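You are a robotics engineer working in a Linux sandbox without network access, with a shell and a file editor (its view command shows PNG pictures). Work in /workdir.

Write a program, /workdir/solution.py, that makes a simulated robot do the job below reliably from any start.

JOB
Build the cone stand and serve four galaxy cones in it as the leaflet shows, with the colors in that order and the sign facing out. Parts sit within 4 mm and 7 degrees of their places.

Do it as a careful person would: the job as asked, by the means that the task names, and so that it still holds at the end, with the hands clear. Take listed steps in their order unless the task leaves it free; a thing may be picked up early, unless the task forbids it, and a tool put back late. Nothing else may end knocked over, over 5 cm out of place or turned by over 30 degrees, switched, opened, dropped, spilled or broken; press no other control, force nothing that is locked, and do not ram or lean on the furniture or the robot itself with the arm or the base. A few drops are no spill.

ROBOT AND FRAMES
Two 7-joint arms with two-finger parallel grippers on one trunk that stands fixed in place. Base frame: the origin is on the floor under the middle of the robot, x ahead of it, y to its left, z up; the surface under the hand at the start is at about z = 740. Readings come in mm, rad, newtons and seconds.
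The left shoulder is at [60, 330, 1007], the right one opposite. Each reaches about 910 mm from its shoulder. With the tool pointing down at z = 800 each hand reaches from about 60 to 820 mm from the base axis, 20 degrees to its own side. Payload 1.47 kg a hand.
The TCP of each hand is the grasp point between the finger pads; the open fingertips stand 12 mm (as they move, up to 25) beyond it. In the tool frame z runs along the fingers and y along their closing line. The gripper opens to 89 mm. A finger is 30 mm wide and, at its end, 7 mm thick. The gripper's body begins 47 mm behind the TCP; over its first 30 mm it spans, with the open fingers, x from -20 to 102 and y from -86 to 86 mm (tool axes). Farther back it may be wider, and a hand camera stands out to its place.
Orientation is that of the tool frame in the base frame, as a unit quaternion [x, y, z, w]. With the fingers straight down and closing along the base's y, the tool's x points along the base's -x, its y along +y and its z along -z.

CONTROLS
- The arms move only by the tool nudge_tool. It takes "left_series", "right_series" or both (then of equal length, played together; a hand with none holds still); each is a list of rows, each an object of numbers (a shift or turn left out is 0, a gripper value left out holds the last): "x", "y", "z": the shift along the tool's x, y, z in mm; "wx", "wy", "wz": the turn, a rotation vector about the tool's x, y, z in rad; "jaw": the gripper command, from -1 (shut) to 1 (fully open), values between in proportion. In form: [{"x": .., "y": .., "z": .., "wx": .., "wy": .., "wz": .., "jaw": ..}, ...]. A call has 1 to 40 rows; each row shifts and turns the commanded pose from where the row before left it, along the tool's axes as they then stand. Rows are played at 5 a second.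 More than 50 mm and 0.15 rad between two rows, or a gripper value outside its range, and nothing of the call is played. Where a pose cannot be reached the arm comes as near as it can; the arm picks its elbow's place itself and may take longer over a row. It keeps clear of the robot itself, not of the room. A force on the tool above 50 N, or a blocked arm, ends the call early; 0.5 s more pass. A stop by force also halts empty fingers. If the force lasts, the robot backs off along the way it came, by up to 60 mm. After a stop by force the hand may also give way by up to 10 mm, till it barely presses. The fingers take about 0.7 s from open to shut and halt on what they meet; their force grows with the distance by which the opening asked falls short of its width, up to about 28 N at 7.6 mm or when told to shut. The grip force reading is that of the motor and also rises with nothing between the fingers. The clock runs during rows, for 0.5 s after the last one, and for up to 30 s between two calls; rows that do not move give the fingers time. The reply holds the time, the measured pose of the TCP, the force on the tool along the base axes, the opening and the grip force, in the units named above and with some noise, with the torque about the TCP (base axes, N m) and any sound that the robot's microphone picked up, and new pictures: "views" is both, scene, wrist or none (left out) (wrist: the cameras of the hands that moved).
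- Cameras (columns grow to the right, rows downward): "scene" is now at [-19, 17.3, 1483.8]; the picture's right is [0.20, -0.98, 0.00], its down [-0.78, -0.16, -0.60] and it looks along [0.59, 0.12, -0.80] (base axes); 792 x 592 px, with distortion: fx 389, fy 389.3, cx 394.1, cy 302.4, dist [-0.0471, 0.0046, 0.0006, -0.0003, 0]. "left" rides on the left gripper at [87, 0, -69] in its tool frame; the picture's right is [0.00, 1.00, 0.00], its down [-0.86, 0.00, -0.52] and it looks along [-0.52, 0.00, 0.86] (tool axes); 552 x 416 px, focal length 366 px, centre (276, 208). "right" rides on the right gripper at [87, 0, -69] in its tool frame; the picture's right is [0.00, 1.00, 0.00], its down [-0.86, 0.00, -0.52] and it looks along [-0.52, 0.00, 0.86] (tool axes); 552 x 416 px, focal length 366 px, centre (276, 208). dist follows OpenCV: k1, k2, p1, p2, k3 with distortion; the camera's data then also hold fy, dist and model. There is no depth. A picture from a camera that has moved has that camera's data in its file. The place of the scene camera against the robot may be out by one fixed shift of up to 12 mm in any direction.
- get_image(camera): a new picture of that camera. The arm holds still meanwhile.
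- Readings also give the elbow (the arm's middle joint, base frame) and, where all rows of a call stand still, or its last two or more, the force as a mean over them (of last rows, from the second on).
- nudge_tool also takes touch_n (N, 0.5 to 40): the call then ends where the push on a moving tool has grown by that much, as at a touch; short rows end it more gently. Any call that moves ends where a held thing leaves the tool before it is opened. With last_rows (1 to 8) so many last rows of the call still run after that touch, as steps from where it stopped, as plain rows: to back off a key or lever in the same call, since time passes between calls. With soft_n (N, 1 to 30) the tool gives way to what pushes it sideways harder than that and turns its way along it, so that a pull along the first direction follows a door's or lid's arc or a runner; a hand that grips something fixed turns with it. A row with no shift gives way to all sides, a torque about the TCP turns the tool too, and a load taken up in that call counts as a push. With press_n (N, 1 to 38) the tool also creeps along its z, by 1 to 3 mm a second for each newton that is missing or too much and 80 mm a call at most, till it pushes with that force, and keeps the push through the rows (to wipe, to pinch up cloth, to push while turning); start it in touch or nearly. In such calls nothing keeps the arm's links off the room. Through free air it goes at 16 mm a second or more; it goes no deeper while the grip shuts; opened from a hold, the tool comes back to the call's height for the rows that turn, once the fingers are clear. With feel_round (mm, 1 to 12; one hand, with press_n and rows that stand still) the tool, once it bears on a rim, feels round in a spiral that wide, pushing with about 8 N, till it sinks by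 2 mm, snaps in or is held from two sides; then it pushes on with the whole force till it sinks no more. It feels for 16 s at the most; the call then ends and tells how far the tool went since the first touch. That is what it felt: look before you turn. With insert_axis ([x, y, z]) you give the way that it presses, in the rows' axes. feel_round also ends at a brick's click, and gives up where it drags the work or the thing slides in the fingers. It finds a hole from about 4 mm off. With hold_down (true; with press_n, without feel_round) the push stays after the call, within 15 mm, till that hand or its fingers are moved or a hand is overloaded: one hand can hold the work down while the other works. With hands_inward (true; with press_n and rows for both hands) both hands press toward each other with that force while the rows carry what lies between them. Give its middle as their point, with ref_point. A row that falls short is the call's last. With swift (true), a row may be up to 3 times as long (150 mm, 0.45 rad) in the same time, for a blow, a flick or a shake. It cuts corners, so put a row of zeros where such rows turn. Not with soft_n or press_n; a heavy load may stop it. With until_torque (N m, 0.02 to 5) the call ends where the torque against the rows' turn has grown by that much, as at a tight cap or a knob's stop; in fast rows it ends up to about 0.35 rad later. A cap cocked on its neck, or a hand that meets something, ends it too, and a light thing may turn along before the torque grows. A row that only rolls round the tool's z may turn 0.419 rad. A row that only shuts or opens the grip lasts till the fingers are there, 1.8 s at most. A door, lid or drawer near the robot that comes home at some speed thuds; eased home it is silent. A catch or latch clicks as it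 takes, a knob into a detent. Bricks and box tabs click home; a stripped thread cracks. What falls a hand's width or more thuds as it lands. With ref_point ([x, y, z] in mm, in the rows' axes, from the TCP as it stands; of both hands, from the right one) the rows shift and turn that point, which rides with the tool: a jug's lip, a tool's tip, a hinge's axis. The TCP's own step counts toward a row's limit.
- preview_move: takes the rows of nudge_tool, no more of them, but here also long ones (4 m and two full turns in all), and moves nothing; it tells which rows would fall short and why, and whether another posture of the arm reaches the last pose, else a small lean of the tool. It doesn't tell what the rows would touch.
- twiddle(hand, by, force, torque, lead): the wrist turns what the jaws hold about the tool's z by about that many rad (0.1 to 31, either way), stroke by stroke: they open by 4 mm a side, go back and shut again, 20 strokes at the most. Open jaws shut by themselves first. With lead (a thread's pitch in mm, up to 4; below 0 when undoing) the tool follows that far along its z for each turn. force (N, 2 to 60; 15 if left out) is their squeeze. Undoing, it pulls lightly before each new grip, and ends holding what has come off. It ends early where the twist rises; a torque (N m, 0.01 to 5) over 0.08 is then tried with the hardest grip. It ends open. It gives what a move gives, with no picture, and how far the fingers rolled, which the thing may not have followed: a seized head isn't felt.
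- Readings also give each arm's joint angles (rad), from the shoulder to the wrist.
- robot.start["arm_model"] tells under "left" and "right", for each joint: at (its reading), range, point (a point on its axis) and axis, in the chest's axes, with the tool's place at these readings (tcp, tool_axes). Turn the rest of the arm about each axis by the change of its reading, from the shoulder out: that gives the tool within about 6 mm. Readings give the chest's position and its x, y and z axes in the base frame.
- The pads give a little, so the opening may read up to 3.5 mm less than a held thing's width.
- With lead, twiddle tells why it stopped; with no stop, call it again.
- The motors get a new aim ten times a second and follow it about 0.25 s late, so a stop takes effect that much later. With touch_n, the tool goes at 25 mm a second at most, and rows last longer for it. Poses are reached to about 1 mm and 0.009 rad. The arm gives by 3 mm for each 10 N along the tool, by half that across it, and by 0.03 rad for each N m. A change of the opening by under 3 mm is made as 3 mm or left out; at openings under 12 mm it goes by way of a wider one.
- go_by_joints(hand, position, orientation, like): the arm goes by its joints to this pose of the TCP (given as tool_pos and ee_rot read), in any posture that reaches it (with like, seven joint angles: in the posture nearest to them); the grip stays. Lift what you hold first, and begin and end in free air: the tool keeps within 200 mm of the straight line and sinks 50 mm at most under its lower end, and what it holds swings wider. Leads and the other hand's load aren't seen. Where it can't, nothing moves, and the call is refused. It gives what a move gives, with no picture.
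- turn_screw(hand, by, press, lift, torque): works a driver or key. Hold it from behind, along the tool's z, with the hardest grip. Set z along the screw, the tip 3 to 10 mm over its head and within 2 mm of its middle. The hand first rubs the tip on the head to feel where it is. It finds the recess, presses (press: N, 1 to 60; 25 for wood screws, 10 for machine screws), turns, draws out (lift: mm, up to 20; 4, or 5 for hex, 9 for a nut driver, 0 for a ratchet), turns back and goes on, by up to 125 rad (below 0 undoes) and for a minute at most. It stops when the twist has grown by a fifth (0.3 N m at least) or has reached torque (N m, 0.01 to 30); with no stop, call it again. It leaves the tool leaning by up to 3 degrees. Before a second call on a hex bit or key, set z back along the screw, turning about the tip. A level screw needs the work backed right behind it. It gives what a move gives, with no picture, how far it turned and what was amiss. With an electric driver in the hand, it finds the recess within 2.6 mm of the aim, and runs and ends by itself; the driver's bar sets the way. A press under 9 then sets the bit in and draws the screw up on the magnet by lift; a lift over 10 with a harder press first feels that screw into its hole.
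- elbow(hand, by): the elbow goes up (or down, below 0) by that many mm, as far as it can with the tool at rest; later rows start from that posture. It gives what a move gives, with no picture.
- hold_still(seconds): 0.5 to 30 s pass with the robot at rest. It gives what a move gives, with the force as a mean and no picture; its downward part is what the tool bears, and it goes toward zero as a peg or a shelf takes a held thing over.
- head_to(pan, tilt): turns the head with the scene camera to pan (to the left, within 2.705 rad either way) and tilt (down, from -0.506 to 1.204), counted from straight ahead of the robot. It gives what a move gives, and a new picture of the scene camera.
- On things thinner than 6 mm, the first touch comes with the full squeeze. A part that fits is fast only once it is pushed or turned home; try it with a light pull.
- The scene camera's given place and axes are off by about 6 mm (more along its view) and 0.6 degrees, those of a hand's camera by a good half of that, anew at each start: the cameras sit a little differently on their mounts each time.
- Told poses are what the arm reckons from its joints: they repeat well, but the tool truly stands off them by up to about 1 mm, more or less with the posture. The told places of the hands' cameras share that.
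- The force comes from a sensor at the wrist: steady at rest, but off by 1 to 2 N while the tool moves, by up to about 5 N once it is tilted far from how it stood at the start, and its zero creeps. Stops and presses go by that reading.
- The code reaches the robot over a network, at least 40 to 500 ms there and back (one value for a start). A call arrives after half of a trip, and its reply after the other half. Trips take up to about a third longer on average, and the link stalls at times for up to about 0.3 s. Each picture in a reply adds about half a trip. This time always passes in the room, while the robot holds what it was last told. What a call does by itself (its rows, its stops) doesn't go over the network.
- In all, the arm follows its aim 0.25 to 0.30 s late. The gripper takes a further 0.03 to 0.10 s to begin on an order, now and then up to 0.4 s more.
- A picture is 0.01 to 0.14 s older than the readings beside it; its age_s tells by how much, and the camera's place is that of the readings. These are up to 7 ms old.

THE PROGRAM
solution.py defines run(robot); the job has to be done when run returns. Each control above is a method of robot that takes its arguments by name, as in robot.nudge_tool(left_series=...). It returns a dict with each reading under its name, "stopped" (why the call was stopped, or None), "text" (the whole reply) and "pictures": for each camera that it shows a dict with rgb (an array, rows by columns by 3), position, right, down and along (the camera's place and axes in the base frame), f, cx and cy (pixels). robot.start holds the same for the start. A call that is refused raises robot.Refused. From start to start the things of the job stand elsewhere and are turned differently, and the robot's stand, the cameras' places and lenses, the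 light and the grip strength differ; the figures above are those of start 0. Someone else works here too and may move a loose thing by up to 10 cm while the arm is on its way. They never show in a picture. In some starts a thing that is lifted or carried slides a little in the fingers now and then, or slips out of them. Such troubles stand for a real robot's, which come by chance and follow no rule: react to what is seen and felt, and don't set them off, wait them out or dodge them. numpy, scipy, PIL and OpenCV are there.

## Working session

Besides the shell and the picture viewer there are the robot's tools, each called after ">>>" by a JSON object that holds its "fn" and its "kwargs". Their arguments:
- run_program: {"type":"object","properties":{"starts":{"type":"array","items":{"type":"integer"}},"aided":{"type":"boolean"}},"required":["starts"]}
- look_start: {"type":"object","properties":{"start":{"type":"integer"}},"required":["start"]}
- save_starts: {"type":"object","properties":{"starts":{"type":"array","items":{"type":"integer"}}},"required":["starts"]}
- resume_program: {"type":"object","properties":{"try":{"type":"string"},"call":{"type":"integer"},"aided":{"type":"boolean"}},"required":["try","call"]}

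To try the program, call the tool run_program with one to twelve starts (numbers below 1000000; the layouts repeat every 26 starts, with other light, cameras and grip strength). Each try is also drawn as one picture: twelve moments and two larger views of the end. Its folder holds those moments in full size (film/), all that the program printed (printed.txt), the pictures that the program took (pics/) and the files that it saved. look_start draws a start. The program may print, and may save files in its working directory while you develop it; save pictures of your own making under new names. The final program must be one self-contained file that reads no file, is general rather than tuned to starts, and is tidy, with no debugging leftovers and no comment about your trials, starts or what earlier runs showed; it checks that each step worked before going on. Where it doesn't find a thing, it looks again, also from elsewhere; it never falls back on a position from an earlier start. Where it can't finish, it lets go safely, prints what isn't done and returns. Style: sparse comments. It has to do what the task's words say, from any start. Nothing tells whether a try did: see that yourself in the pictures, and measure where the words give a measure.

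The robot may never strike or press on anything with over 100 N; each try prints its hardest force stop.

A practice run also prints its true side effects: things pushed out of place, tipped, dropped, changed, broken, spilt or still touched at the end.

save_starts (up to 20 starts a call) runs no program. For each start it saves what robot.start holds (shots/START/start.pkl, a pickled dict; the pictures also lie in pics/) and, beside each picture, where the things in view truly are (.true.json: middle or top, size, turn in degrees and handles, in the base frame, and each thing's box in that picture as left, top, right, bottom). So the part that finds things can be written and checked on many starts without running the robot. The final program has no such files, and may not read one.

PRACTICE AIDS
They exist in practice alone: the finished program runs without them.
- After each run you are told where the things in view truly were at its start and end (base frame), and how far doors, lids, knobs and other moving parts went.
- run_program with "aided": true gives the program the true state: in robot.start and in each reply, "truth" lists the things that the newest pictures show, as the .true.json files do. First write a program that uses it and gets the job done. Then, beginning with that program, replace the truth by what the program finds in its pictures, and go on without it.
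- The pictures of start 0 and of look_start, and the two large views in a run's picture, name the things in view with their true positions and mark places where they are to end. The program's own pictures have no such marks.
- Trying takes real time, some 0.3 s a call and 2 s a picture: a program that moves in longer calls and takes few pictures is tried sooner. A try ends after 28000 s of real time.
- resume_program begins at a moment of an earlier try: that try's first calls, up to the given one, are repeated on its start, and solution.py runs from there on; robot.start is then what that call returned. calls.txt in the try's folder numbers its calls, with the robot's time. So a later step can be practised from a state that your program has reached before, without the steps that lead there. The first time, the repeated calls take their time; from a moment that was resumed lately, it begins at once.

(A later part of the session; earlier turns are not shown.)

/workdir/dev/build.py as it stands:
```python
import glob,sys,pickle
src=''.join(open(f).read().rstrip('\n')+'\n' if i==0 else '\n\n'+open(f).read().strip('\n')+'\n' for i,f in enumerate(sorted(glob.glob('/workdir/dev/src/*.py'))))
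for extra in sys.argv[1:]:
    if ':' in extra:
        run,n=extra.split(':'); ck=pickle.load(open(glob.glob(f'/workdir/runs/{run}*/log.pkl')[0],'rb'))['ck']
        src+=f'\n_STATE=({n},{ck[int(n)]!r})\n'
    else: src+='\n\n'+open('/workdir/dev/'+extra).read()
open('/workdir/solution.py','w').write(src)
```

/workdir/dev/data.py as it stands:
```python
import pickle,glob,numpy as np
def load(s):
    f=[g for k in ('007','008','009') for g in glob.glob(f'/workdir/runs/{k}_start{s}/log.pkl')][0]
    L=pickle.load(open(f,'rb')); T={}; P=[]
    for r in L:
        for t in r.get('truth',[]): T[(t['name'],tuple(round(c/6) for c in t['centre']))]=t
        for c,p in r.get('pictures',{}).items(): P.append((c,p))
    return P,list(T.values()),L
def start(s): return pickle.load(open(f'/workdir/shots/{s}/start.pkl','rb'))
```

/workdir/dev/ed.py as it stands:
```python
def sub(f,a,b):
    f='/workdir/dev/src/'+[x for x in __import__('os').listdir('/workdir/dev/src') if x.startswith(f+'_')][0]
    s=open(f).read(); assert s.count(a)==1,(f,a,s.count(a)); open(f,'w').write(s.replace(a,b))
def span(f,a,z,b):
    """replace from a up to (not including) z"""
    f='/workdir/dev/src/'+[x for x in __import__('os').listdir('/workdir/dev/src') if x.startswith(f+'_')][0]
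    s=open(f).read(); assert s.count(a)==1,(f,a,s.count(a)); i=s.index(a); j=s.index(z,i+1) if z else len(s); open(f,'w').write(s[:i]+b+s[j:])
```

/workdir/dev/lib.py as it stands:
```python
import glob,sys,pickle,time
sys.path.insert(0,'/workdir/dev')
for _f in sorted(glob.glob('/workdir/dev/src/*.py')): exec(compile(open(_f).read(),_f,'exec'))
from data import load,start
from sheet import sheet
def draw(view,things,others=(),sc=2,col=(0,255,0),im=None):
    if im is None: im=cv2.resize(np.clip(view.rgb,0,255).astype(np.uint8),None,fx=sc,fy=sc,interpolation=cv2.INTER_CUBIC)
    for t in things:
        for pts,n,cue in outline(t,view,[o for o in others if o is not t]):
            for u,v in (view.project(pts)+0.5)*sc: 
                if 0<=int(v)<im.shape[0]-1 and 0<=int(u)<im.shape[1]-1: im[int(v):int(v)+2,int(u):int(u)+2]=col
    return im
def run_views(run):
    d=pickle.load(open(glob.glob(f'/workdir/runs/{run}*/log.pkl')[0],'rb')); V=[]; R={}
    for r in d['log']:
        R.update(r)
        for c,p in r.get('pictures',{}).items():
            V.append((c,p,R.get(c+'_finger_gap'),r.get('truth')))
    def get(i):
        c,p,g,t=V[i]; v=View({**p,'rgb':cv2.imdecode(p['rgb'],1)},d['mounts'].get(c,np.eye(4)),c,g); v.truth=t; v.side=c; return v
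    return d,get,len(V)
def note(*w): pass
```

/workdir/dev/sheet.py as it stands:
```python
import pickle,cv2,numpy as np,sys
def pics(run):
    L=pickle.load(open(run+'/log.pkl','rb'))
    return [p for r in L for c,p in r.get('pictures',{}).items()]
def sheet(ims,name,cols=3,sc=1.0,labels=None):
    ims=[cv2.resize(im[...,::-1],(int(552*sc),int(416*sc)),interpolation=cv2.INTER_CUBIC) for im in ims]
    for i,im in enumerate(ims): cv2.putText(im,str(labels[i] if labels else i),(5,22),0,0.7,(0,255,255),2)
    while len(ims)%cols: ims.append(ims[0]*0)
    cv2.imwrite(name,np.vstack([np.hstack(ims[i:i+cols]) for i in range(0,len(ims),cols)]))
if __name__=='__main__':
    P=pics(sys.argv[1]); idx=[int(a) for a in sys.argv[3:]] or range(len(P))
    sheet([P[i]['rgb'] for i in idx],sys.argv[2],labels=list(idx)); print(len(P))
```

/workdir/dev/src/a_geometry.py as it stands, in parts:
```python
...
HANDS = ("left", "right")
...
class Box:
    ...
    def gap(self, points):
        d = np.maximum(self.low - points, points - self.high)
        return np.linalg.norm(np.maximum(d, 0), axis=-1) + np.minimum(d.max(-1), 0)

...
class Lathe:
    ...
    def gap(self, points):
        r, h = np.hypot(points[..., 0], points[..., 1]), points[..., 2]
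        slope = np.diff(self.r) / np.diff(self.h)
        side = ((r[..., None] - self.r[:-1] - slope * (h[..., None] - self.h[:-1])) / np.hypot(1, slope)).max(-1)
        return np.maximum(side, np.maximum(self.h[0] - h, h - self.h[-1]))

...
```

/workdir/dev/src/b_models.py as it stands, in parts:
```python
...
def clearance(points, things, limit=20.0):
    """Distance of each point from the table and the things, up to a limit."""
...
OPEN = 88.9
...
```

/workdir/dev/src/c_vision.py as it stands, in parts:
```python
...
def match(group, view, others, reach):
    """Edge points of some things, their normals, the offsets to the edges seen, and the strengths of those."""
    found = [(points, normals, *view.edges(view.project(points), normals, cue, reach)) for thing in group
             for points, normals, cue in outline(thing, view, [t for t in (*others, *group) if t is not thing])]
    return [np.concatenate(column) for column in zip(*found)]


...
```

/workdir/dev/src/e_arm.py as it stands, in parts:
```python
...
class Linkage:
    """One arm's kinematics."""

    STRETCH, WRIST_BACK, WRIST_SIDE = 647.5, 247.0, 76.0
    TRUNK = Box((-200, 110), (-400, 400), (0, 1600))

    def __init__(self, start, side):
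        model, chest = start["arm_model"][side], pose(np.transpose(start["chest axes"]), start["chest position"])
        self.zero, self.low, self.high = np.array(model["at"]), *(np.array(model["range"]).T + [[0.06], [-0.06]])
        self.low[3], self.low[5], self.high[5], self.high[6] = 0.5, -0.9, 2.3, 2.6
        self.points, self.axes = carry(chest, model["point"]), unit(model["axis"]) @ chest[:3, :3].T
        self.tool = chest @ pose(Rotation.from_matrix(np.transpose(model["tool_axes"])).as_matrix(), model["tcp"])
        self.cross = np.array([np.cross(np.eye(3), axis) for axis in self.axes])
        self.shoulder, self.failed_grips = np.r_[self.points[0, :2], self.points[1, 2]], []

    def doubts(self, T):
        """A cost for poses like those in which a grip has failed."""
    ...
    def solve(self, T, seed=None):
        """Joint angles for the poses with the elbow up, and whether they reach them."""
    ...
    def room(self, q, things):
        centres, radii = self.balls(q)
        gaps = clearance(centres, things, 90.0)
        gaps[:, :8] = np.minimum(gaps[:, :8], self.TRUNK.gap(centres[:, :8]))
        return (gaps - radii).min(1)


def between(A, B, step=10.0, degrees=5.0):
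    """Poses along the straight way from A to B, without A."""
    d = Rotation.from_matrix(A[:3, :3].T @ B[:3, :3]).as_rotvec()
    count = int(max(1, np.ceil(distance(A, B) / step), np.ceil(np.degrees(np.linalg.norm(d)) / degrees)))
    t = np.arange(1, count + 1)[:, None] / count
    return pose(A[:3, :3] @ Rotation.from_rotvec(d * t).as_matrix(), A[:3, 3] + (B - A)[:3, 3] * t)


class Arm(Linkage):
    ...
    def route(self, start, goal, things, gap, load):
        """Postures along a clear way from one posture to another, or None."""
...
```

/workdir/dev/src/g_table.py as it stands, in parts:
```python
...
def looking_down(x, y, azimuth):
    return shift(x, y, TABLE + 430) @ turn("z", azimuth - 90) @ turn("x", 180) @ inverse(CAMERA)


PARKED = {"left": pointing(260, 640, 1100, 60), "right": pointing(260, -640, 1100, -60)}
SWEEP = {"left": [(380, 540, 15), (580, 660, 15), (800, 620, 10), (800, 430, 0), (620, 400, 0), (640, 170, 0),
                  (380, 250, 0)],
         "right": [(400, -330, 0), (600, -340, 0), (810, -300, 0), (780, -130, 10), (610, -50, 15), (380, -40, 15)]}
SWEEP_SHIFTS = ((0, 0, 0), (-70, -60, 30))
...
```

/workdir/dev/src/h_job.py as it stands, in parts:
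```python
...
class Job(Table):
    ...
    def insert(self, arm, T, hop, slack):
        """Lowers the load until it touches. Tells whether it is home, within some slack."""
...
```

>>> {"fn": "run_program", "kwargs": {"starts": [29,32,2], "aided": true}}

```text
start 29: the program ran to its end; ended at 45 s after 31 calls; force stops 0; side effects: none; picture: runs/029_start29/film.png
truly, at the start (base frame, mm): cone stand base middle [467.0, 157.0, 749.0], turned 153.0 degrees; galaxy sign middle [797.0, -115.0, 772.0], turned -90.0 degrees; stand pillar middle [702.0, -209.0, 782.0], turned 55.0 degrees; stand pillar middle [683.0, 153.0, 782.0], turned 85.0 degrees; holed rail middle [651.0, 471.0, 764.0], turned 0.0 degrees; waffle cone middle [581.0, 331.0, 754.0], turned 90.0 degrees; blue ice cream ball middle [645.0, -77.0, 771.0], turned -123.0 degrees; wafer roll middle [616.0, -148.0, 783.0], turned -90.0 degrees; waffle cone middle [378.0, 550.0, 754.0], turned -8.0 degrees; pink ice cream ball middle [345.0, -49.0, 762.0], turned 94.0 degrees; wafer roll middle [652.0, -148.0, 783.0], turned -90.0 degrees; waffle cone middle [880.0, 496.0, 754.0], turned 21.0 degrees; black ice cream ball middle [702.0, 56.0, 762.0], turned -72.0 degrees; wafer roll middle [688.0, -148.0, 783.0], turned -90.0 degrees; waffle cone middle [717.0, 646.0, 757.0], turned -145.0 degrees; purple ice cream ball middle [431.0, -128.0, 762.0], turned 60.0 degrees
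truly, at the end (base frame, mm): cone stand base middle [467.0, 157.0, 749.0], turned 153.0 degrees; galaxy sign middle [797.0, -115.0, 772.0], turned -90.0 degrees; stand pillar middle [702.0, -209.0, 782.0], turned 55.0 degrees; stand pillar middle [683.0, 153.0, 782.0], turned 85.0 degrees; holed rail middle [651.0, 471.0, 764.0], turned 0.0 degrees; waffle cone middle [581.0, 331.0, 754.0], turned 90.0 degrees; blue ice cream ball middle [645.0, -77.0, 771.0], turned -123.0 degrees; wafer roll middle [616.0, -148.0, 783.0], turned -90.0 degrees; waffle cone middle [378.0, 550.0, 754.0], turned -8.0 degrees; pink ice cream ball middle [345.0, -49.0, 762.0], turned 94.0 degrees; wafer roll middle [652.0, -148.0, 783.0], turned -90.0 degrees; waffle cone middle [880.0, 496.0, 754.0], turned 21.0 degrees; black ice cream ball middle [702.0, 56.0, 762.0], turned -72.0 degrees; wafer roll middle [688.0, -148.0, 783.0], turned -90.0 degrees; waffle cone middle [717.0, 646.0, 757.0], turned -145.0 degrees; purple ice cream ball middle [431.0, -128.0, 762.0], turned 60.0 degrees
The job is not finished: there is no clear way for the right hand.
Not in place: sign 1, pillar 1, pillar 2, rail 1, cone 1, cone 2, cone 3, cone 4, ball 1, ball 2, ball 3, ball 4, wafer 1, wafer 2, wafer 3, wafer 4

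start 32: the program ran to its end; ended at 44 s after 31 calls; force stops 0; side effects: none; picture: runs/029_start32/film.png
truly, at the start (base frame, mm): cone stand base middle [511.0, 140.0, 749.0], turned -40.0 degrees; galaxy sign middle [866.0, -238.0, 772.0], turned -94.0 degrees; stand pillar middle [494.0, -145.0, 782.0], turned -151.0 degrees; stand pillar middle [692.0, -58.0, 782.0], turned -83.0 degrees; holed rail middle [701.0, 371.0, 764.0], turned 0.0 degrees; waffle cone middle [384.0, 441.0, 754.0], turned 23.0 degrees; blue ice cream ball middle [405.0, -247.0, 762.0], turned 23.0 degrees; wafer roll middle [683.0, -257.0, 783.0], turned -94.0 degrees; waffle cone middle [734.0, 252.0, 754.0], turned 20.0 degrees; pink ice cream ball middle [503.0, -73.0, 762.0], turned 178.0 degrees; wafer roll middle [719.0, -260.0, 783.0], turned -94.0 degrees; waffle cone middle [704.0, 516.0, 764.0], turned 164.0 degrees; black ice cream ball middle [588.0, -83.0, 762.0], turned -89.0 degrees; wafer roll middle [755.0, -263.0, 783.0], turned -94.0 degrees; waffle cone middle [897.0, 490.0, 757.0], turned 64.0 degrees; purple ice cream ball middle [611.0, -199.0, 771.0], turned 139.0 degrees
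truly, at the end (base frame, mm): cone stand base middle [511.0, 140.0, 749.0], turned -40.0 degrees; galaxy sign middle [866.0, -238.0, 772.0], turned -94.0 degrees; stand pillar middle [494.0, -145.0, 782.0], turned -151.0 degrees; stand pillar middle [692.0, -58.0, 782.0], turned -83.0 degrees; holed rail middle [701.0, 371.0, 764.0], turned 0.0 degrees; waffle cone middle [384.0, 441.0, 754.0], turned 23.0 degrees; blue ice cream ball middle [405.0, -247.0, 762.0], turned 23.0 degrees; wafer roll middle [683.0, -257.0, 783.0], turned -94.0 degrees; waffle cone middle [734.0, 252.0, 754.0], turned 20.0 degrees; pink ice cream ball middle [503.0, -73.0, 762.0], turned 178.0 degrees; wafer roll middle [719.0, -260.0, 783.0], turned -94.0 degrees; waffle cone middle [704.0, 516.0, 764.0], turned 164.0 degrees; black ice cream ball middle [588.0, -83.0, 762.0], turned -89.0 degrees; wafer roll middle [755.0, -263.0, 783.0], turned -94.0 degrees; waffle cone middle [897.0, 490.0, 757.0], turned 64.0 degrees; purple ice cream ball middle [611.0, -199.0, 771.0], turned 139.0 degrees
The job is not finished: there is no clear way for the right hand.
Not in place: sign 1, pillar 1, pillar 2, rail 1, cone 1, cone 2, cone 3, cone 4, ball 1, ball 2, ball 3, ball 4, wafer 1, wafer 2, wafer 3, wafer 4

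start 2: the program ran to its end; ended at 48 s after 32 calls; force stops 0; side effects: none; picture: runs/029_start2/film.png
truly, at the start (base frame, mm): cone stand base middle [544.0, 174.0, 749.0], turned 172.0 degrees; galaxy sign middle [797.0, -165.0, 772.0], turned -90.0 degrees; stand pillar middle [538.0, -259.0, 782.0], turned -51.0 degrees; stand pillar middle [602.0, -161.0, 788.0], turned 34.0 degrees; holed rail middle [651.0, 421.0, 764.0], turned 0.0 degrees; waffle cone middle [697.0, 595.0, 760.0], turned 172.0 degrees; blue ice cream ball middle [619.0, 30.0, 762.0], turned 84.0 degrees; wafer roll middle [616.0, -198.0, 783.0], turned -90.0 degrees; waffle cone middle [553.0, 602.0, 754.0], turned 126.0 degrees; pink ice cream ball middle [490.0, 41.0, 762.0], turned -1.0 degrees; wafer roll middle [652.0, -198.0, 783.0], turned -90.0 degrees; waffle cone middle [506.0, 344.0, 754.0], turned -92.0 degrees; black ice cream ball middle [676.0, -81.0, 771.0], turned 136.0 degrees; wafer roll middle [688.0, -198.0, 783.0], turned -90.0 degrees; waffle cone middle [802.0, 596.0, 754.0], turned 121.0 degrees; purple ice cream ball middle [676.0, -257.0, 762.0], turned 83.0 degrees
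truly, at the end (base frame, mm): cone stand base middle [544.0, 174.0, 749.0], turned 172.0 degrees; galaxy sign middle [797.0, -165.0, 772.0], turned -90.0 degrees; stand pillar middle [538.0, -259.0, 782.0], turned -51.0 degrees; stand pillar middle [602.0, -161.0, 788.0], turned 34.0 degrees; holed rail middle [651.0, 421.0, 764.0], turned 0.0 degrees; waffle cone middle [697.0, 595.0, 760.0], turned 172.0 degrees; blue ice cream ball middle [619.0, 30.0, 762.0], turned 84.0 degrees; wafer roll middle [616.0, -198.0, 783.0], turned -90.0 degrees; waffle cone middle [553.0, 602.0, 754.0], turned 126.0 degrees; pink ice cream ball middle [490.0, 41.0, 762.0], turned -1.0 degrees; wafer roll middle [652.0, -198.0, 783.0], turned -90.0 degrees; waffle cone middle [506.0, 344.0, 754.0], turned -92.0 degrees; black ice cream ball middle [676.0, -81.0, 771.0], turned 136.0 degrees; wafer roll middle [688.0, -198.0, 783.0], turned -90.0 degrees; waffle cone middle [802.0, 596.0, 754.0], turned 121.0 degrees; purple ice cream ball middle [676.0, -257.0, 762.0], turned 83.0 degrees
The job is not finished: a hand camera could not be checked against the base.
Not in place: sign 1, pillar 1, pillar 2, rail 1, cone 1, cone 2, cone 3, cone 4, ball 1, ball 2, ball 3, ball 4, wafer 1, wafer 2, wafer 3, wafer 4
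```

```bash
cd /workdir/dev; pkill -f t_feas; export OMP_NUM_THREADS=1 OPENBLAS_NUM_THREADS=1; cat > /tmp/e.py <<'E'
import sys; sys.path.insert(0,'/workdir/dev')
from ed import *
sub('e','''    TRUNK = Box((-200, 110), (-400, 400), (0, 1600))
''','')
sub('e','''self.points[1, 2]], []
''','''self.points[1, 2]], []
        self.trunk = Box((-200, 110), sorted(np.sign(self.shoulder[1]) * np.array([150, -400])), (0, 1600))
''')
sub('e','self.TRUNK.gap','self.trunk.gap')
E
python3 /tmp/e.py; cat > t_sweep.py <<'E'
from lib import *
class R: pass
R.start=start(3)
for side in HANDS:
    a=Arm(R,side,dict(R.start))
    for aside in SWEEP_SHIFTS:
        q=a.solve(PARKED[side])[0][0]; out=[]
        for T in [looking_down(*s) for s in np.add(SWEEP[side],aside)]+[PARKED[side]]:
            g,ok=a.solve(T); p=a.route(q,g[0],[],OPEN,None) if ok[0] else None
            out.append(f'{a.room(g,[])[0]:.0f}'+('' if p is not None else ' NOWAY' if ok[0] else ' UNREACH'))
            if p is not None: q=g[0]
        print(side,aside,out)
E
python3 t_sweep.py
```

```text
left (0, 0, 0) ['20', '20', '20', '20', '20', '20', '20', '20']
left (-70, -60, 30) ['20', '20', '20', '20', '20', '20', '-27 NOWAY', '20']
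right (0, 0, 0) ['20', '20', '20', '20', '20', '-3', '20']
right (-70, -60, 30) ['20', '20', '20', '20', '20', '20', '20']
```

```bash
cd /workdir/runs; ls 026_start29/film | head -20; python3 - <<'E'
import pickle
d=pickle.load(open('/workdir/runs/026_start29/log.pkl','rb'))
for r in d['log']:
    if r['n']==533: print({k:v for k,v in r.items() if k.startswith('right h') or 'allow' in k})
E
python3 -c "
import cv2,glob
f=sorted(glob.glob('/workdir/runs/026_start29/film/*'))
a=[cv2.imread(x) for x in (f[0],f[6])]
print(a[0].shape); cv2.imwrite('/tmp/a.png',cv2.hconcat([cv2.resize(x,(700,int(700*x.shape[0]/x.shape[1]))) for x in a]))"
```

```text
00_0s.png
01_34s.png
02_89s.png
03_172s.png
04_265s.png
05_366s.png
06_562s.png
07_784s.png
08_965s.png
09_1130s.png
10_1396s.png
11_1554s.png
{'right hand out of reach, approached as far as the arm can': 'row 25 (row 25: the arm would meet the other arm; short by 6.0 mm and 0.017 rad)', "right joints allow a turn about the tool's z of": [3.84, -2.094]}
(400, 640, 3)
```

View /tmp/a.png

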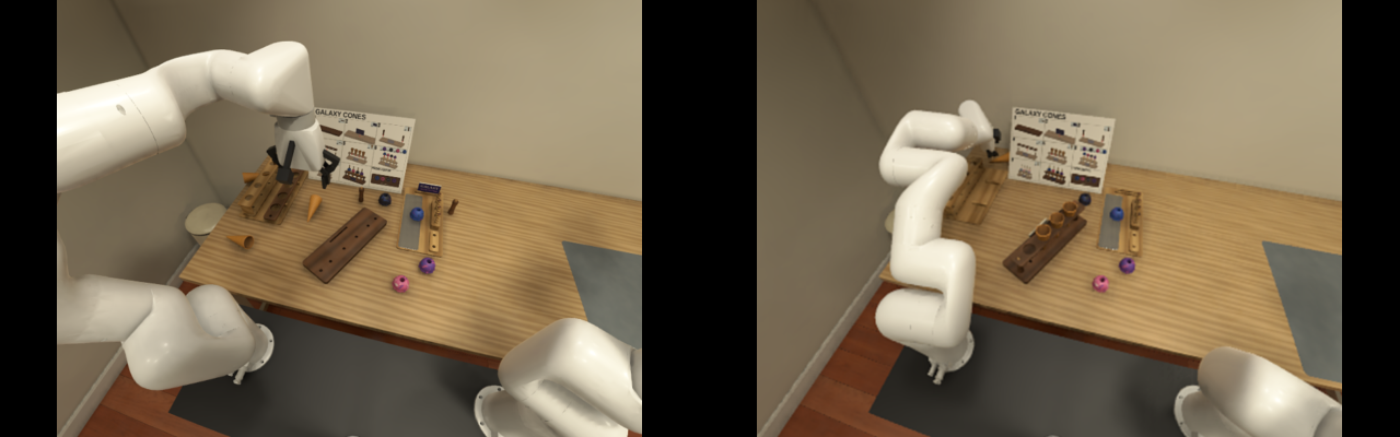

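```bash
cd /workdir/dev; export OMP_NUM_THREADS=1 OPENBLAS_NUM_THREADS=1; cat > /tmp/e.py <<'E'
import sys; sys.path.insert(0,'/workdir/dev')
from ed import *
sub('e','''        self.trunk = Box((-200, 110), sorted(np.sign(self.shoulder[1]) * np.array([150, -400])), (0, 1600))
''','''        self.other_arm = Box((-200, 160), sorted(np.sign(self.shoulder[1]) * np.array([-200, -700])), (0, 1400))
''')
span('e','        gaps = clearance(centres, things, 90.0)','\n\ndef between','''        return (np.minimum(clearance(centres, things, 90.0), self.other_arm.gap(centres)) - radii).min(1)
''')
E
python3 /tmp/e.py; python3 t_sweep.py; python3 build.py h.py; (nohup python3 t_feas.py > /tmp/feas.txt 2>&1 &)
```

```text
left (0, 0, 0) ['20', '20', '20', '20', '20', '20', '20', '20']
left (-70, -60, 30) ['20', '20', '20', '20', '20', '20', '20', '20']
right (0, 0, 0) ['20', '20', '20', '20', '20', '20', '20']
right (-70, -60, 30) ['20', '20', '20', '20', '20', '20', '20']
```

>>> {"fn": "run_program", "kwargs": {"starts": [29,32,2], "aided": true}}

```text
start 29: the program ran to its end; ended at 1653 s after 978 calls; force stops 0; side effects: none; picture: runs/030_start29/film.png
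truly, at the start (base frame, mm): cone stand base middle [467.0, 157.0, 749.0], turned 153.0 degrees; galaxy sign middle [797.0, -115.0, 772.0], turned -90.0 degrees; stand pillar middle [702.0, -209.0, 782.0], turned 55.0 degrees; stand pillar middle [683.0, 153.0, 782.0], turned 85.0 degrees; holed rail middle [651.0, 471.0, 764.0], turned 0.0 degrees; waffle cone middle [581.0, 331.0, 754.0], turned 90.0 degrees; blue ice cream ball middle [645.0, -77.0, 771.0], turned -123.0 degrees; wafer roll middle [616.0, -148.0, 783.0], turned -90.0 degrees; waffle cone middle [378.0, 550.0, 754.0], turned -8.0 degrees; pink ice cream ball middle [345.0, -49.0, 762.0], turned 94.0 degrees; wafer roll middle [652.0, -148.0, 783.0], turned -90.0 degrees; waffle cone middle [880.0, 496.0, 754.0], turned 21.0 degrees; black ice cream ball middle [702.0, 56.0, 762.0], turned -72.0 degrees; wafer roll middle [688.0, -148.0, 783.0], turned -90.0 degrees; waffle cone middle [717.0, 646.0, 757.0], turned -145.0 degrees; purple ice cream ball middle [431.0, -128.0, 762.0], turned 60.0 degrees
truly, at the end (base frame, mm): cone stand base middle [467.0, 157.0, 749.0], turned 153.0 degrees; galaxy sign middle [486.0, 194.0, 774.0], turned 153.0 degrees; stand pillar middle [329.0, 212.0, 791.0], turned 108.0 degrees; stand pillar middle [592.0, 77.0, 791.0], turned 77.0 degrees; holed rail middle [461.0, 144.0, 828.0], turned -27.0 degrees; waffle cone middle [492.0, 128.0, 806.0], turned 168.0 degrees; blue ice cream ball middle [550.0, 97.0, 877.0], turned -166.0 degrees; wafer roll middle [550.0, 96.0, 912.0], turned -58.0 degrees; waffle cone middle [552.0, 98.0, 805.0], turned -28.0 degrees; pink ice cream ball middle [496.0, 127.0, 877.0], turned 77.0 degrees; wafer roll middle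 [498.0, 127.0, 912.0], turned -66.0 degrees; waffle cone middle [371.0, 189.0, 805.0], turned 88.0 degrees; black ice cream ball middle [435.0, 158.0, 877.0], turned 152.0 degrees; wafer roll middle [688.0, -148.0, 783.0], turned -90.0 degrees; waffle cone middle [431.0, 160.0, 806.0], turned 20.0 degrees; purple ice cream ball middle [371.0, 189.0, 877.0], turned 83.0 degrees
the grip on the cone failed
the cone is no longer where it was
the black ball is no longer in the left hand
the black ball is no longer where it was
the black ball is no longer where it was
the black ball is no longer where it was
the black ball is no longer where it was
the black ball is no longer where it was
the black ball is no longer where it was
the black ball is no longer where it was
the wafer didn't stay where it was put
The job is not finished: a wafer could not be found.
Not in place: wafer 2, wafer 3, wafer 4

start 32: the program ran to its end; ended at 890 s after 576 calls; force stops 0; side effects: none; picture: runs/030_start32/film.png
truly, at the start (base frame, mm): cone stand base middle [511.0, 140.0, 749.0], turned -40.0 degrees; galaxy sign middle [866.0, -238.0, 772.0], turned -94.0 degrees; stand pillar middle [494.0, -145.0, 782.0], turned -151.0 degrees; stand pillar middle [692.0, -58.0, 782.0], turned -83.0 degrees; holed rail middle [701.0, 371.0, 764.0], turned 0.0 degrees; waffle cone middle [384.0, 441.0, 754.0], turned 23.0 degrees; blue ice cream ball middle [405.0, -247.0, 762.0], turned 23.0 degrees; wafer roll middle [683.0, -257.0, 783.0], turned -94.0 degrees; waffle cone middle [734.0, 252.0, 754.0], turned 20.0 degrees; pink ice cream ball middle [503.0, -73.0, 762.0], turned 178.0 degrees; wafer roll middle [719.0, -260.0, 783.0], turned -94.0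 degrees; waffle cone middle [704.0, 516.0, 764.0], turned 164.0 degrees; black ice cream ball middle [588.0, -83.0, 762.0], turned -89.0 degrees; wafer roll middle [755.0, -263.0, 783.0], turned -94.0 degrees; waffle cone middle [897.0, 490.0, 757.0], turned 64.0 degrees; purple ice cream ball middle [611.0, -199.0, 771.0], turned 139.0 degrees
truly, at the end (base frame, mm): cone stand base middle [511.0, 140.0, 749.0], turned -40.0 degrees; galaxy sign middle [483.0, 107.0, 774.0], turned -40.0 degrees; stand pillar middle [406.0, 246.0, 791.0], turned -111.0 degrees; stand pillar middle [633.0, 56.0, 791.0], turned -74.0 degrees; holed rail middle [520.0, 151.0, 828.0], turned -40.0 degrees; waffle cone middle [442.0, 216.0, 805.0], turned -8.0 degrees; blue ice cream ball middle [405.0, -247.0, 762.0], turned 23.0 degrees; wafer roll middle [680.0, -258.0, 783.0], turned -94.0 degrees; waffle cone middle [547.0, 129.0, 805.0], turned 153.0 degrees; pink ice cream ball middle [503.0, -73.0, 762.0], turned 178.0 degrees; wafer roll middle [716.0, -260.0, 783.0], turned -94.0 degrees; waffle cone middle [494.0, 172.0, 805.0], turned -157.0 degrees; black ice cream ball middle [588.0, -83.0, 762.0], turned -89.0 degrees; wafer roll middle [752.0, -263.0, 783.0], turned -94.0 degrees; waffle cone middle [358.0, 3.0, 754.0], turned 89.0 degrees; purple ice cream ball middle [608.0, -199.0, 771.0], turned 139.0 degrees
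the grip on the cone failed
the cone is no longer where it was
the cone is no longer where it was
                        ~~~~~~~~~~~~^^^^^^^^^^^^^
  File "solution.py", line 1349, in guesses
    found = search(kind, views, self.all("leaflet", kind, *masked), count, self.top)
  File "solution.py", line 660, in search
    poses.append((pose(p=seeds)[:, None] @ ways[ways[:, 2, 3].round() == level]).reshape(-1, 4, 4))
                  ~~~~~~~~~~~~~~~~~~~~~~~^~~~~~~~~~~~~~~~~~~~~~~~~~~~~~~~~~~~~~
ValueError: operands could not be broadcast together with remapped shapes [original->remapped]: (0,1,33440,4,4)->(0,1,33440,newaxis,newaxis) (24,4,4)->(24,newaxis,newaxis)  and requested shape (4,4)

start 2: the program ran to its end; ended at 1301 s after 807 calls; force stops 0; side effects: cone wafer1 broken; picture: runs/030_start2/film.png
truly, at the start (base frame, mm): cone stand base middle [544.0, 174.0, 749.0], turned 172.0 degrees; galaxy sign middle [797.0, -165.0, 772.0], turned -90.0 degrees; stand pillar middle [538.0, -259.0, 782.0], turned -51.0 degrees; stand pillar middle [602.0, -161.0, 788.0], turned 34.0 degrees; holed rail middle [651.0, 421.0, 764.0], turned 0.0 degrees; waffle cone middle [697.0, 595.0, 760.0], turned 172.0 degrees; blue ice cream ball middle [619.0, 30.0, 762.0], turned 84.0 degrees; wafer roll middle [616.0, -198.0, 783.0], turned -90.0 degrees; waffle cone middle [553.0, 602.0, 754.0], turned 126.0 degrees; pink ice cream ball middle [490.0, 41.0, 762.0], turned -1.0 degrees; wafer roll middle [652.0, -198.0, 783.0], turned -90.0 degrees; waffle cone middle [506.0, 344.0, 754.0], turned -92.0 degrees; black ice cream ball middle [676.0, -81.0, 771.0], turned 136.0 degrees; wafer roll middle [688.0, -198.0, 783.0], turned -90.0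 degrees; waffle cone middle [802.0, 596.0, 754.0], turned 121.0 degrees; purple ice cream ball middle [676.0, -257.0, 762.0], turned 83.0 degrees
truly, at the end (base frame, mm): cone stand base middle [544.0, 174.0, 749.0], turned 172.0 degrees; galaxy sign middle [550.0, 216.0, 774.0], turned 172.0 degrees; stand pillar middle [396.0, 180.0, 791.0], turned 76.0 degrees; holed rail middle [542.0, 160.0, 828.0], turned -8.0 degrees; waffle cone middle [507.0, 165.0, 805.0], turned -170.0 degrees; blue ice cream ball middle [645.0, 143.0, 877.0], turned 62.0 degrees; wafer roll middle [645.0, 144.0, 912.0], turned -47.0 degrees; waffle cone middle [577.0, 155.0, 805.0], turned -169.0 degrees; pink ice cream ball middle [580.0, 156.0, 877.0], turned 8.0 degrees; wafer roll middle [582.0, 156.0, 912.0], turned -58.0 degrees; waffle cone middle [643.0, 145.0, 805.0], turned 13.0 degrees; black ice cream ball middle [506.0, 167.0, 877.0], turned 78.0 degrees; wafer roll middle [688.0, -198.0, 783.0], turned -90.0 degrees; waffle cone middle [440.0, 173.0, 805.0], turned 107.0 degrees; purple ice cream ball middle [440.0, 172.0, 877.0], turned 90.0 degrees; wafer roll middle [724.0, -198.0, 783.0], turned -90.0 degrees
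the pillar didn't stay where it was put
the wafer didn't stay where it was put
The job is not finished: a wafer could not be found.
Not in place: wafer 2, wafer 3, wafer 4
```

```bash
cd /workdir/dev; python3 t_sum.py 030 | cut -c1-600; cat /tmp/feas.txt | cut -c1-150
```

```text
== 030_start2
 blpiblpu
73: sign(796,-164)>0 R8 g-0.1 [p25 weigh sign d1.6/2.9° s0.91 e2.3/2°] [p26 weigh sign d2.5/4.2° s0.92 e2.4/0°] i9.3 i7.4 i9.4 i9.1 i-0.5
134: pillar(537,-258)>0 R1 g-0.6 i-0.2 [p37 renew pillar d0.9/0.4° s0.25 e1.9/0°] [p37 trouble the pillar didn't stay where it was put]
171: [p39 seek pillar@[688, 140, 791] 0.85 ]
181: pillar(601,-160)>1 R0 g-0.6 i-0.8
219: rail(650,422)>0 L2 g0.1 [p50 weigh rail d0.1/0.4° s0.99 e1.8/0°] i-0.4
257: cone(504,344)>0 L4 g-1.4/7N i1.1
298: cone(552,603)>1 L5 g-5.0/6N i-0.6
341: cone(696,596)>2 L8 g-2.3/7N [p72 still cone d0.0/0.0° s1.0 e3.2/0°] i0.8
384: cone(801,597)>relay L10 g-1.0/7N [p78 rest 4.32]
421: cone(360,-118)>3 R4 g-2.3/6N [p86 weigh cone d0.8/0.8° s0.99 e1.5/1°] i-1.4
462: pink ball(489,42)>1 L8 g0.2 i1.1 [p95 renew pink ball d4.0/1.7° s0.69 e1.6/1°]
500: purple ball(675,-256)>3 R9 g0.2 [p99 weigh purple ball d0.2/2.6° s0.78 e1.7/1°] i1.3
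537: blue ball(618,31)>0 L9 g-0.2 i-0.0 [p109 renew blue ball d3.8/2.9° s0.75 e1.2/2°]
575: black ball(675,-80)>2 R8 g0.2 i0.9 [p116 renew black ball d3.7/0.5° s0.63 e1.3/0°]
610: wafer(615,-198)>0 R2 g-2.1/15N [p121 renew blue ball d2.2/7.0° s0.65 e2.0/3°] i24.6 i24.2 i-0.9 [p123 renew wafer d3.3/1.7° s0.77 e1.7/1°]
656: wafer(651,-198)>1 R1 g-2.1/15N i-0.1 [p130 renew wafer d3.3/0.8° s0.23 e6.8/1°] [p130 trouble the wafer didn't stay where it was put]
698: [p132 check blue ball d3.3/7.7° s0.93 e1.1/2°]
cpu 179 1264s
== 030_start29
 blpiblpu
77: sign(797,-115)>0 R9 g-0.1 i-0.6
121: pillar(682,152)>0 L0 g-0.3 i-0.4
157: pillar(702,-209)>1 R1 g-0.6 i0.0
195: rail(650,471)>0 L2 g0.0 [p47 weigh rail d0.0/0.3° s0.99 e1.6/0°] i-0.5
233: cone(377,550)>0 L3 g-1.1/6N [p55 weigh cone d0.4/1.0° s0.98 e2.9/0°] i-0.0
273: cone(580,330)>1 L5 g-1.1/9N [p59 trouble the grip on the cone failed]
292: [p61 check cone d3.6/2.6° s0.96 e0.9/1°]
299: cone(580,327)>1 L7 g-2.1/6N i-0.2
339: cone(716,645)>2 L5 g-1.1/6N [p72 weigh cone d2.8/2.8° s0.98 e1.8/2°] i-0.6
379: cone(880,495)>relay L20 g-2.2/6N [p79 rest 16.99] [p80 weigh cone d0.5/2.2° s0.80 e1.6/2°] [p82 renew cone d7.5/9.1° s0.67 e11.3/11°]
419: cone(605,-326)>3 R2 [p83 renew cone d1.3/1.4° s0.18 e12.1/12°] [p83 trouble the cone is no longer where it was]
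431: [p85 seek cone@[610, -332, 755] 0.93]
440: cone(610,-332)>3 R4 g-2.1/6N i-0.4
483: pink ball(345,-50)>1 L7 g-0.4 [p97 still pink ball d0.0/0.0° s1.0 e0.8/4°] i1.8
523: purple ball(431,-128)>3 R7 g0.4 i0.8
560: blue ball(645,-77)>0 R8 g-0.4 i1.0
597: black ball(702,55)>2 L9 g-0.4 [p117 trouble the black ball is no longer in the left hand]
621: [p119 seek ball@[748, 106, 768] 0.64]
628: black ball(748,106)>relay R9 [p120 renew black ball d2.3/8.4° s0.49 e7.2/12°] [p120 trouble the black ball is no longer where it was]
633: [p122 seek ball@[749, 106, 765] 0.66]
644: black ball(749,106)>relay L12 [p123 renew black ball d1.8/15.9° s0.56 e5.6/1°] [p124 renew black ball d2.4/7.0° s0.46 e7.3/8°] [p124 trouble the black ball is no longer where it was]
656: [p126 seek ball@[747, 106, 767] 0.64]
663: black ball(747,106)>relay L13 [p127 renew black ball d2.4/11.5° s0.45 e7.1/2°] [p127 trouble the black ball is no longer where it was]
670: [p129 seek ball@[749, 106, 764] 0.66]
677: black ball(749,106)>relay R13 [p130 renew black ball d3.8/8.2° s0.45 e4.4/10°] [p130 trouble the black ball is no longer where it was]
685: [p132 seek ball@[750, 111, 765] 0.8]
696: black ball(750,111)>relay L11 [p133 renew black ball d2.4/6.9° s0.50 e2.6/4°] [p133 trouble the black ball is no longer where it was]
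703: [p135 check pink ball d1.8/5.2° s0.86 e1.6/2°] [p135 seek ball@[750, 111, 768] 0.68]
710: black ball(750,111)>relay R13 [p136 renew black ball d2.0/2.6° s0.53 e5.2/3°] [p137 renew black ball d1.1/0.4° s0.46 e5.6/2°] [p137 trouble the black ball is no longer where it was]
726: [p139 seek ball@[750, 111, 768] 0.67]
740: black ball(750,111)>relay L14 [p140 renew black ball d1.9/1.7° s0.49 e4.9/4°] [p140 trouble the black ball is no longer where it was]
747: [p142 seek ball@[749, 110, 769] 0.68]
754: black ball(749,110)>2 L14 [p143 renew black ball d1.6/6.2° s0.66 e4.6/7°] [p144 renew black ball d0.2/3.5° s0.55 e4.3/4°] g-0.9 [p146 still black ball d0.0/0.0° s1.0 e4.6/4°] [p147 still black ball d0.0/0.0° s1.0 e4.6/53°] i5.1 i4.8 [p149 renew black ball d4.7/6.5° s0.51 e4.2/45°]
791: wafer(615,-149)>0 R1 g-1.0/10N i-0.0
832: wafer(651,-148)>1 R1 g-1.8/5N i-1.0 [p163 renew wafer d6.6/0.7° s0.17 e8.4/1°] [p163 trouble the wafer didn't stay where it was put]
875: [p165 check black ball d1.0/6.4° s0.46 e4.0/46°] [p178 check black ball d3.6/3.6° s0.57 e4.5/47°] [p178 seek wafer@[615, -147, 786] 0.27] [p180 check black ball d0.1/0.3° s0.57 e4.5/47°] [p180 seek wafer@[615, -148, 784] 0.26] [p193 check black ball d1.3/3.6° s0.61 e5.7/46°]
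cpu 221 1618s
== 030_start32
 blpiblpu
73: sign(869,-238)>0 R15 [p22 renew sign d1.1/0.4° s1.00 e3.6/1°] [p23 renew sign d0.2/0.2° s0.99 e3.8/1°] g-0.1 [p25 still sign d0.0/0.0° s1.0 e4.0/0°] [p26 still sign d0.0/0.0° s1.0 e3.5/1°] i5.0 i5.1 i-3.3 [p29 renew sign d2.8/0.4° s0.92 e5.9/0°]
120: sign(484,109)>0 L1 [p30 renew sign d3.0/2.1° s1.00 e3.7/2°] g-0.1 [p33 still sign d0.0/0.0° s1.0 e3.2/2°] i5.9 i6.0 i5.0 i5.9 i5.8 i4.3 i6.1 i-1.4
190: pillar(496,-144)>0 R1 g-0.2 i-1.3
226: pillar(694,-57)>1 R1 g-0.2 i-0.9
263: rail(701,372)>0 L2 g-0.1 [p56 weigh rail d0.1/0.4° s0.99 e0.7/0°] i3.8 i3.7 i3.7 [p58 weigh rail d0.5/1.7° s0.96 e1.3/0°] i3.9 i3.9 i4.0 i8.2 i-0.3
332: cone(384,440)>0 L4 g-0.5/5N [p65 still cone d0.0/0.0° s1.0 e3.1/1°] i0.0
372: cone(704,516)>1 L6 g-0.9/13N [p69 trouble the grip on the cone failed]
389:
396: cone(704,516)>1 L7 [p72 renew cone d4.0/0.4° s0.88 e3.1/0°] g-3.3/8N [p75 still cone d0.0/0.0° s1.0 e4.0/0°] i-2.5 [p78 renew cone d3.4/0.9° s0.67 e1.9/1°]
437: cone(735,253)>2 L5 g-0.9/6N i-0.1
477: [p85 drag 110 inf] g0.0 [p91 check cone d3.5/6.6° s0.93 e1.3/0°]
508: cone(897,488)>relay L15 g-0.6/9N [p95 rest 10.92]
547: cone(360,2)>3 L4 [p99 renew cone d1.5/0.4° s0.48 e1.3/0°] [p99 trouble the cone is no longer where it was]
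554: [p101 check cone board d4.8/0.0° s0.96] [p101 seek cone@[359, 2, 755] 0.95]
562: cone(359,2)>3 R4 [p102 renew cone d2.5/0.7° s0.47 e1.1/0°] [p102 trouble the cone is no longer where it was]
574:
Traceback (most recent call last):
  File "solution.py", line 1855, in run
    try: _run(_R)
         ~~~~^^^^
  File "solution.py", line 1772, in run
    job.build()
    ~~~~~~~~~^^
  File "solution.py", line 1730, in build
    self.recover()
    ~~~~~~~~~~~~^^
  File "solution.py", line 1716, in recover
    self.take_stock(self.look_at(spot, 400, 2))
    ~~~~~~~~~~~~~~~^^^^^^^^^^^^^^^^^^^^^^^^^^^^
  File "solution.py", line 1399, in take_stock
    self.account(views)
    ~~~~~~~~~~~~^^^^^^^
  File "solution.py", line 1383, in account
    self.seek(kind, views)
    ~~~~~~~~~^^^^^^^^^^^^^
  File "solution.py", line 1361, in seek
    rated = [rate(guess, views, self.things, riders=self.riders(guess)) for guess in self.guesses(kind, views)]
                                                                                     ~~~~~~~~~~~~^^^^^^^^^^^^^
  File "solution.py", line 1349, in guesses
    found = search(kind, views, self.all("leaflet", kind, *masked), count, self.top)
  File "solution.py", line 660, in search
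    poses.append((pose(p=seeds)[:, None] @ ways[ways[:, 2, 3].round() == level]).reshape(-1, 4, 4))
                  ~~~~~~~~~~~~~~~~~~~~~~~^~~~~~~~~~~~~~~~~~~~~~~~~~~~~~~~~~~~~~
ValueError: operands could not be broadcast together with remapped shapes [original->remapped]: (0,1,33440,4,4)->(0,1,33440,newaxis,newaxis) (24,4,4)-
cpu 86 883s
{'sign': (154, np.int64(154)), 'pillar': (44, np.int64(44)), 'rail': (10, np.int64(10)), 'cone': (4342, np.int64(55)), 'ball': (80, np.int64(26)), 'wa
0: sign R6 pillar R0 R1 rail L1 cone L5 L4 L4 L9 ball R7 L7 R9 R15 wafer R0 R0 R1 R1 13s
1: sign R9 pillar R0 L1 rail L1 cone L4 L4 L4 (L19) ball L8 L8 R9 R9 wafer R0 R1 R1 R1 27s
2: sign R8 pillar R1 R0 rail L1 cone L4 L5 L7 (L10) ball L8 L8 R9 R9 wafer R2 R1 R1 R1 29s
3: sign R9 pillar L0 R1 rail L1 cone L4 L4 L5 (L20) ball L8 L8 R8 L9 wafer R1 R1 R1 R1 23s
4: sign R6 pillar R0 R1 rail L1 cone L4 L5 L8 (L13) ball R8 L8 R8 R17 wafer R0 R0 R1 R1 19s
5: sign R7 pillar R1 L0 rail L1 cone L4 L5 L4 (L11) ball R8 R8 R9 R12 wafer R1 R1 R0 R1 15s
6: sign R16 pillar R1 R1 rail L1 cone L5 L5 L7 XX[897 490] ball L8 R8 L8 L8 wafer R1 R1 R1 R1 29s
7: sign R6 pillar R0 R1 rail L1 cone L4 L3 L5 L4 ball R8 L8 R8 R13 wafer R0 R0 R0 R1 20s
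8: sign R6 pillar R0 R1 rail L1 cone L4 L5 (L10) (L12) ball L8 R8 R9 R16 wafer R0 R1 R1 R1 16s
9: sign R7 pillar R2 R2 rail L1 cone L4 L7 L6 (L17) ball L8 L8 L8 R10 wafer R2 R1 R1 R1 18s
10: sign R6 pillar XX[653 -21] R0 rail L1 cone L4 L4 L4 L15 ball L8 R8 R8 R13 wafer R0 R0 R0 R1 21s
11: sign R9 pillar L1 L1 rail L1 cone L4 L4 L5 (L21) ball L8 L8 R13 R13 wafer L1 R3 R2 R2 14s
12: sign R4 pillar R0 R1 rail L1 cone L6 L10 L9 L16 ball L8 L8 R8 L9 wafer R1 R1 R1 R2 94s
13: sign R6 pillar XX[ 750 -157] R1 rail L1 cone L4 L4 L7 L15 ball R8 R8 L9 R14 wafer R0 R0 R0 R1 59s
14: sign R7 pillar R3 R1 rail L1 cone L2 L4 L6 L9 ball L8 L8 R8 L10 wafer R2 R2 R1 R1 48s
15: sign R8 pillar L0 R13 rail L1 cone L4 L5 L4 L6 ball L8 L10 R10 R14 wafer R2 R2 R1 R1 18s
16: sign R10 pillar L1 R1 rail L1 cone L5 L4 L5 L4 ball L8 L8 R9 (R8) wafer R0 R1 R1 R2 12s
17: sign R15 pillar L0 R13 rail L1 cone L4 (L11) (L13) XX[875 642] ball L8 L8 L8 L11 wafer R3 R2 R2 R1 18s
18: sign R13 pillar R0 R1 rail L1 cone L2 L4 (L15) ball R4 R7 R8 R9 wafer R0 R1 R1 R1 8s
19: sign R5 pillar L0 L0 rail L1 cone L4 L5 (L16) ball R2 L8 L8 L10 wafer R2 R1 R1 R1 12s
20: sign R6 pillar R1 R0 rail L1 cone L4 L6 L14 (L18) ball L8 L8 L8 R12 wafer R2 R1 R1 R1 14s
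21: sign R7 pillar R3 R1 rail L1 cone L4 L6 L8 L7 ball L8 L8 L10 R16 wafer R3 R2 R2 R1 12s
22: sign R4 pillar L0 R1 rail L1 cone L4 (L8) (L8) (L15) ball L8 L10 L11 R13 wafer R3 R2 R2 R2 14s
23: sign R11 pillar L0 R13 rail L1 cone L4 L4 L6 (L11) ball L8 L8 R8 R11 wafer R3 R2 R2 R1 22s
24: sign R8 pillar L1 L1 rail L1 cone L4 L4 L4 L8 ball L8 L8 R11 L12 wafer R4 R2 R1 R1 15s
25: sign (R19) pillar L1 L0 rail L1 cone L5 L4 L4 L7 ball L8 L8 L10 R11 wafer L1 R3 R3 R2 13s
```

```bash
cd /workdir/dev; cat > t_nip.py <<'E'
import glob,pickle,sys,re
for f in sorted(glob.glob(f'/workdir/runs/{sys.argv[1]}*/log.pkl')):
    d=pickle.load(open(f,'rb')); L={r['n']:r for r in d['log']}; print(f.split('/')[-2])
    for l in open(f.replace('log.pkl','notes.txt')):
        m=re.match(r'\[(\d+) .*gripped (cone|wafer)@.* ([\d.]+)$',l.strip())
        if m:
            n=int(m[1]); out=[]
            while n in L and L[n]['call'][0]=='nudge_tool':
                k=[k for k in L[n]['call'][1] if 'series' in k][0]; rows=L[n]['call'][1][k]; s=k[:-7]
                j=[r['jaw'] for r in rows if 'jaw' in r]
                if not j: break
                out.append(f"{(j[-1]+1)*44.45:.1f}>{L[n][s+'_finger_gap']}/{L[n][s+'_grip_force']}"); n-=1
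            nx=[L[i] for i in range(int(m[1])+1,int(m[1])+7) if i in L and s+'_finger_gap' in L[i]]
            print(' ',m[1],m[2],m[3],*out[::-1],'|',*[f"{r[s+'_finger_gap']}/{r[s+'_grip_force']}" for r in nx[:3]])
E
python3 t_nip.py 030
```

```text
030_start2
  277 cone 50.19 52.0>51.5/0.1 48.7>49.5/2.8 52.0>52.5/0.1 46.7>48.8/5.0 50.0>48.8/4.9 45.8>48.8/7.0 | 48.8/6.8 48.8/6.9 48.8/7.2
  319 cone 50.19 52.0>52.1/0.1 48.7>48.5/0.1 52.0>52.5/0.0 45.3>45.9/1.5 48.6>48.8/0.1 42.7>45.2/5.7 | 45.2/5.8 45.2/5.5 45.2/5.3
  363 cone 50.19 52.0>51.5/0.0 48.7>49.2/0.2 52.0>52.1/0.0 45.4>47.9/7.0 | 47.9/7.2 47.9/7.1 47.9/7.1
  403 cone 50.19 52.0>51.5/0.1 48.7>49.5/2.4 52.0>52.5/0.1 46.5>49.2/6.8 | 49.2/6.5 49.2/6.4 49.2/6.1
  441 cone 50.19 52.0>52.1/0.1 48.7>49.2/0.0 52.0>52.1/0.0 45.3>47.9/6.3 | 47.9/6.4 47.9/7.1 47.9/6.4
  629 wafer 10.97 12.8>12.9/0.0 9.5>9.2/1.2 12.8>13.2/0.2 8.5>9.2/1.8 11.8>11.9/0.1 7.5>8.9/15.3 | 8.9/16.2 8.9/15.7 8.9/15.5
  677 wafer 10.97 12.8>12.9/0.1 9.5>19.1/0.0 12.8>13.2/0.1 8.5>9.2/1.4 11.8>11.9/0.2 7.5>8.9/15.1 | 8.9/15.7 8.9/15.1 8.9/14.8
030_start29
  252 cone 50.19 52.0>51.6/0.0 48.7>50.0/2.6 52.0>52.9/0.0 46.6>49.1/5.1 49.9>49.1/5.0 45.7>49.1/6.5 | 49.1/6.6 49.1/6.8 49.1/6.5
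  290 cone 50.19 52.0>52.1/0.1 48.7>49.1/9.0 | 58.9/0.0 58.9/0.1 88.8/0.0
  318 cone 50.19 52.0>52.1/0.1 48.7>48.9/0.1 52.0>52.1/0.1 45.3>48.1/5.9 | 48.1/6.1 48.1/6.1 48.1/6.0
  358 cone 50.19 52.0>52.4/0.1 48.7>49.7/2.8 52.0>52.4/0.1 46.7>49.1/6.0 | 49.1/5.6 49.1/5.9 49.1/6.1
  400 cone 30.60 32.4>32.1/0.0 29.1>29.7/1.1 32.4>32.4/0.1 26.3>28.9/4.5 29.6>28.9/4.1 25.2>28.4/6.5 | 28.4/6.6 28.4/6.3 28.4/6.0
  458 cone 50.19 52.0>52.1/0.0 48.7>48.9/0.0 52.0>52.1/0.0 45.3>48.1/6.1 | 48.1/6.1 48.1/5.9 48.1/5.7
  811 wafer 10.97 12.8>12.4/0.0 9.5>10.8/2.6 12.8>13.5/0.2 8.5>10.0/10.5 | 10.0/10.0 10.0/10.2 10.0/10.3
  854 wafer 10.97 12.8>13.2/0.0 9.5>9.2/0.1 12.8>12.4/0.1 8.5>9.2/1.4 11.8>11.9/0.2 7.5>9.2/5.1 10.8>10.8/0.0 6.6>9.2/5.4 | 9.2/5.3 9.2/6.1 9.2/5.3
030_start32
  351 cone 50.19 52.0>51.4/0.1 48.7>50.0/3.1 52.0>52.8/0.1 46.8>49.7/5.4 | 49.7/5.3 49.7/5.8 49.7/5.8
  387 cone 50.19 52.0>52.1/0.0 48.7>49.3/13.2 | 58.4/0.1 58.4/0.0 88.5/0.0
  416 cone 50.19 52.0>51.4/0.2 48.7>48.3/0.0 52.0>51.4/0.1 45.3>47.2/3.7 48.6>47.2/4.1 43.7>46.9/8.3 | 46.9/7.7 46.9/7.7 46.9/7.8
  456 cone 50.19 52.0>52.5/0.0 48.7>49.7/3.3 52.0>52.5/0.0 46.9>49.3/5.8 | 49.3/5.7 49.3/5.9 49.3/5.5
  528 cone 20.85 22.7>22.4/0.1 19.4>20.6/2.8 22.7>23.4/0.0 17.5>20.3/8.6 | 20.3/8.3 20.3/8.4 20.3/8.1
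```

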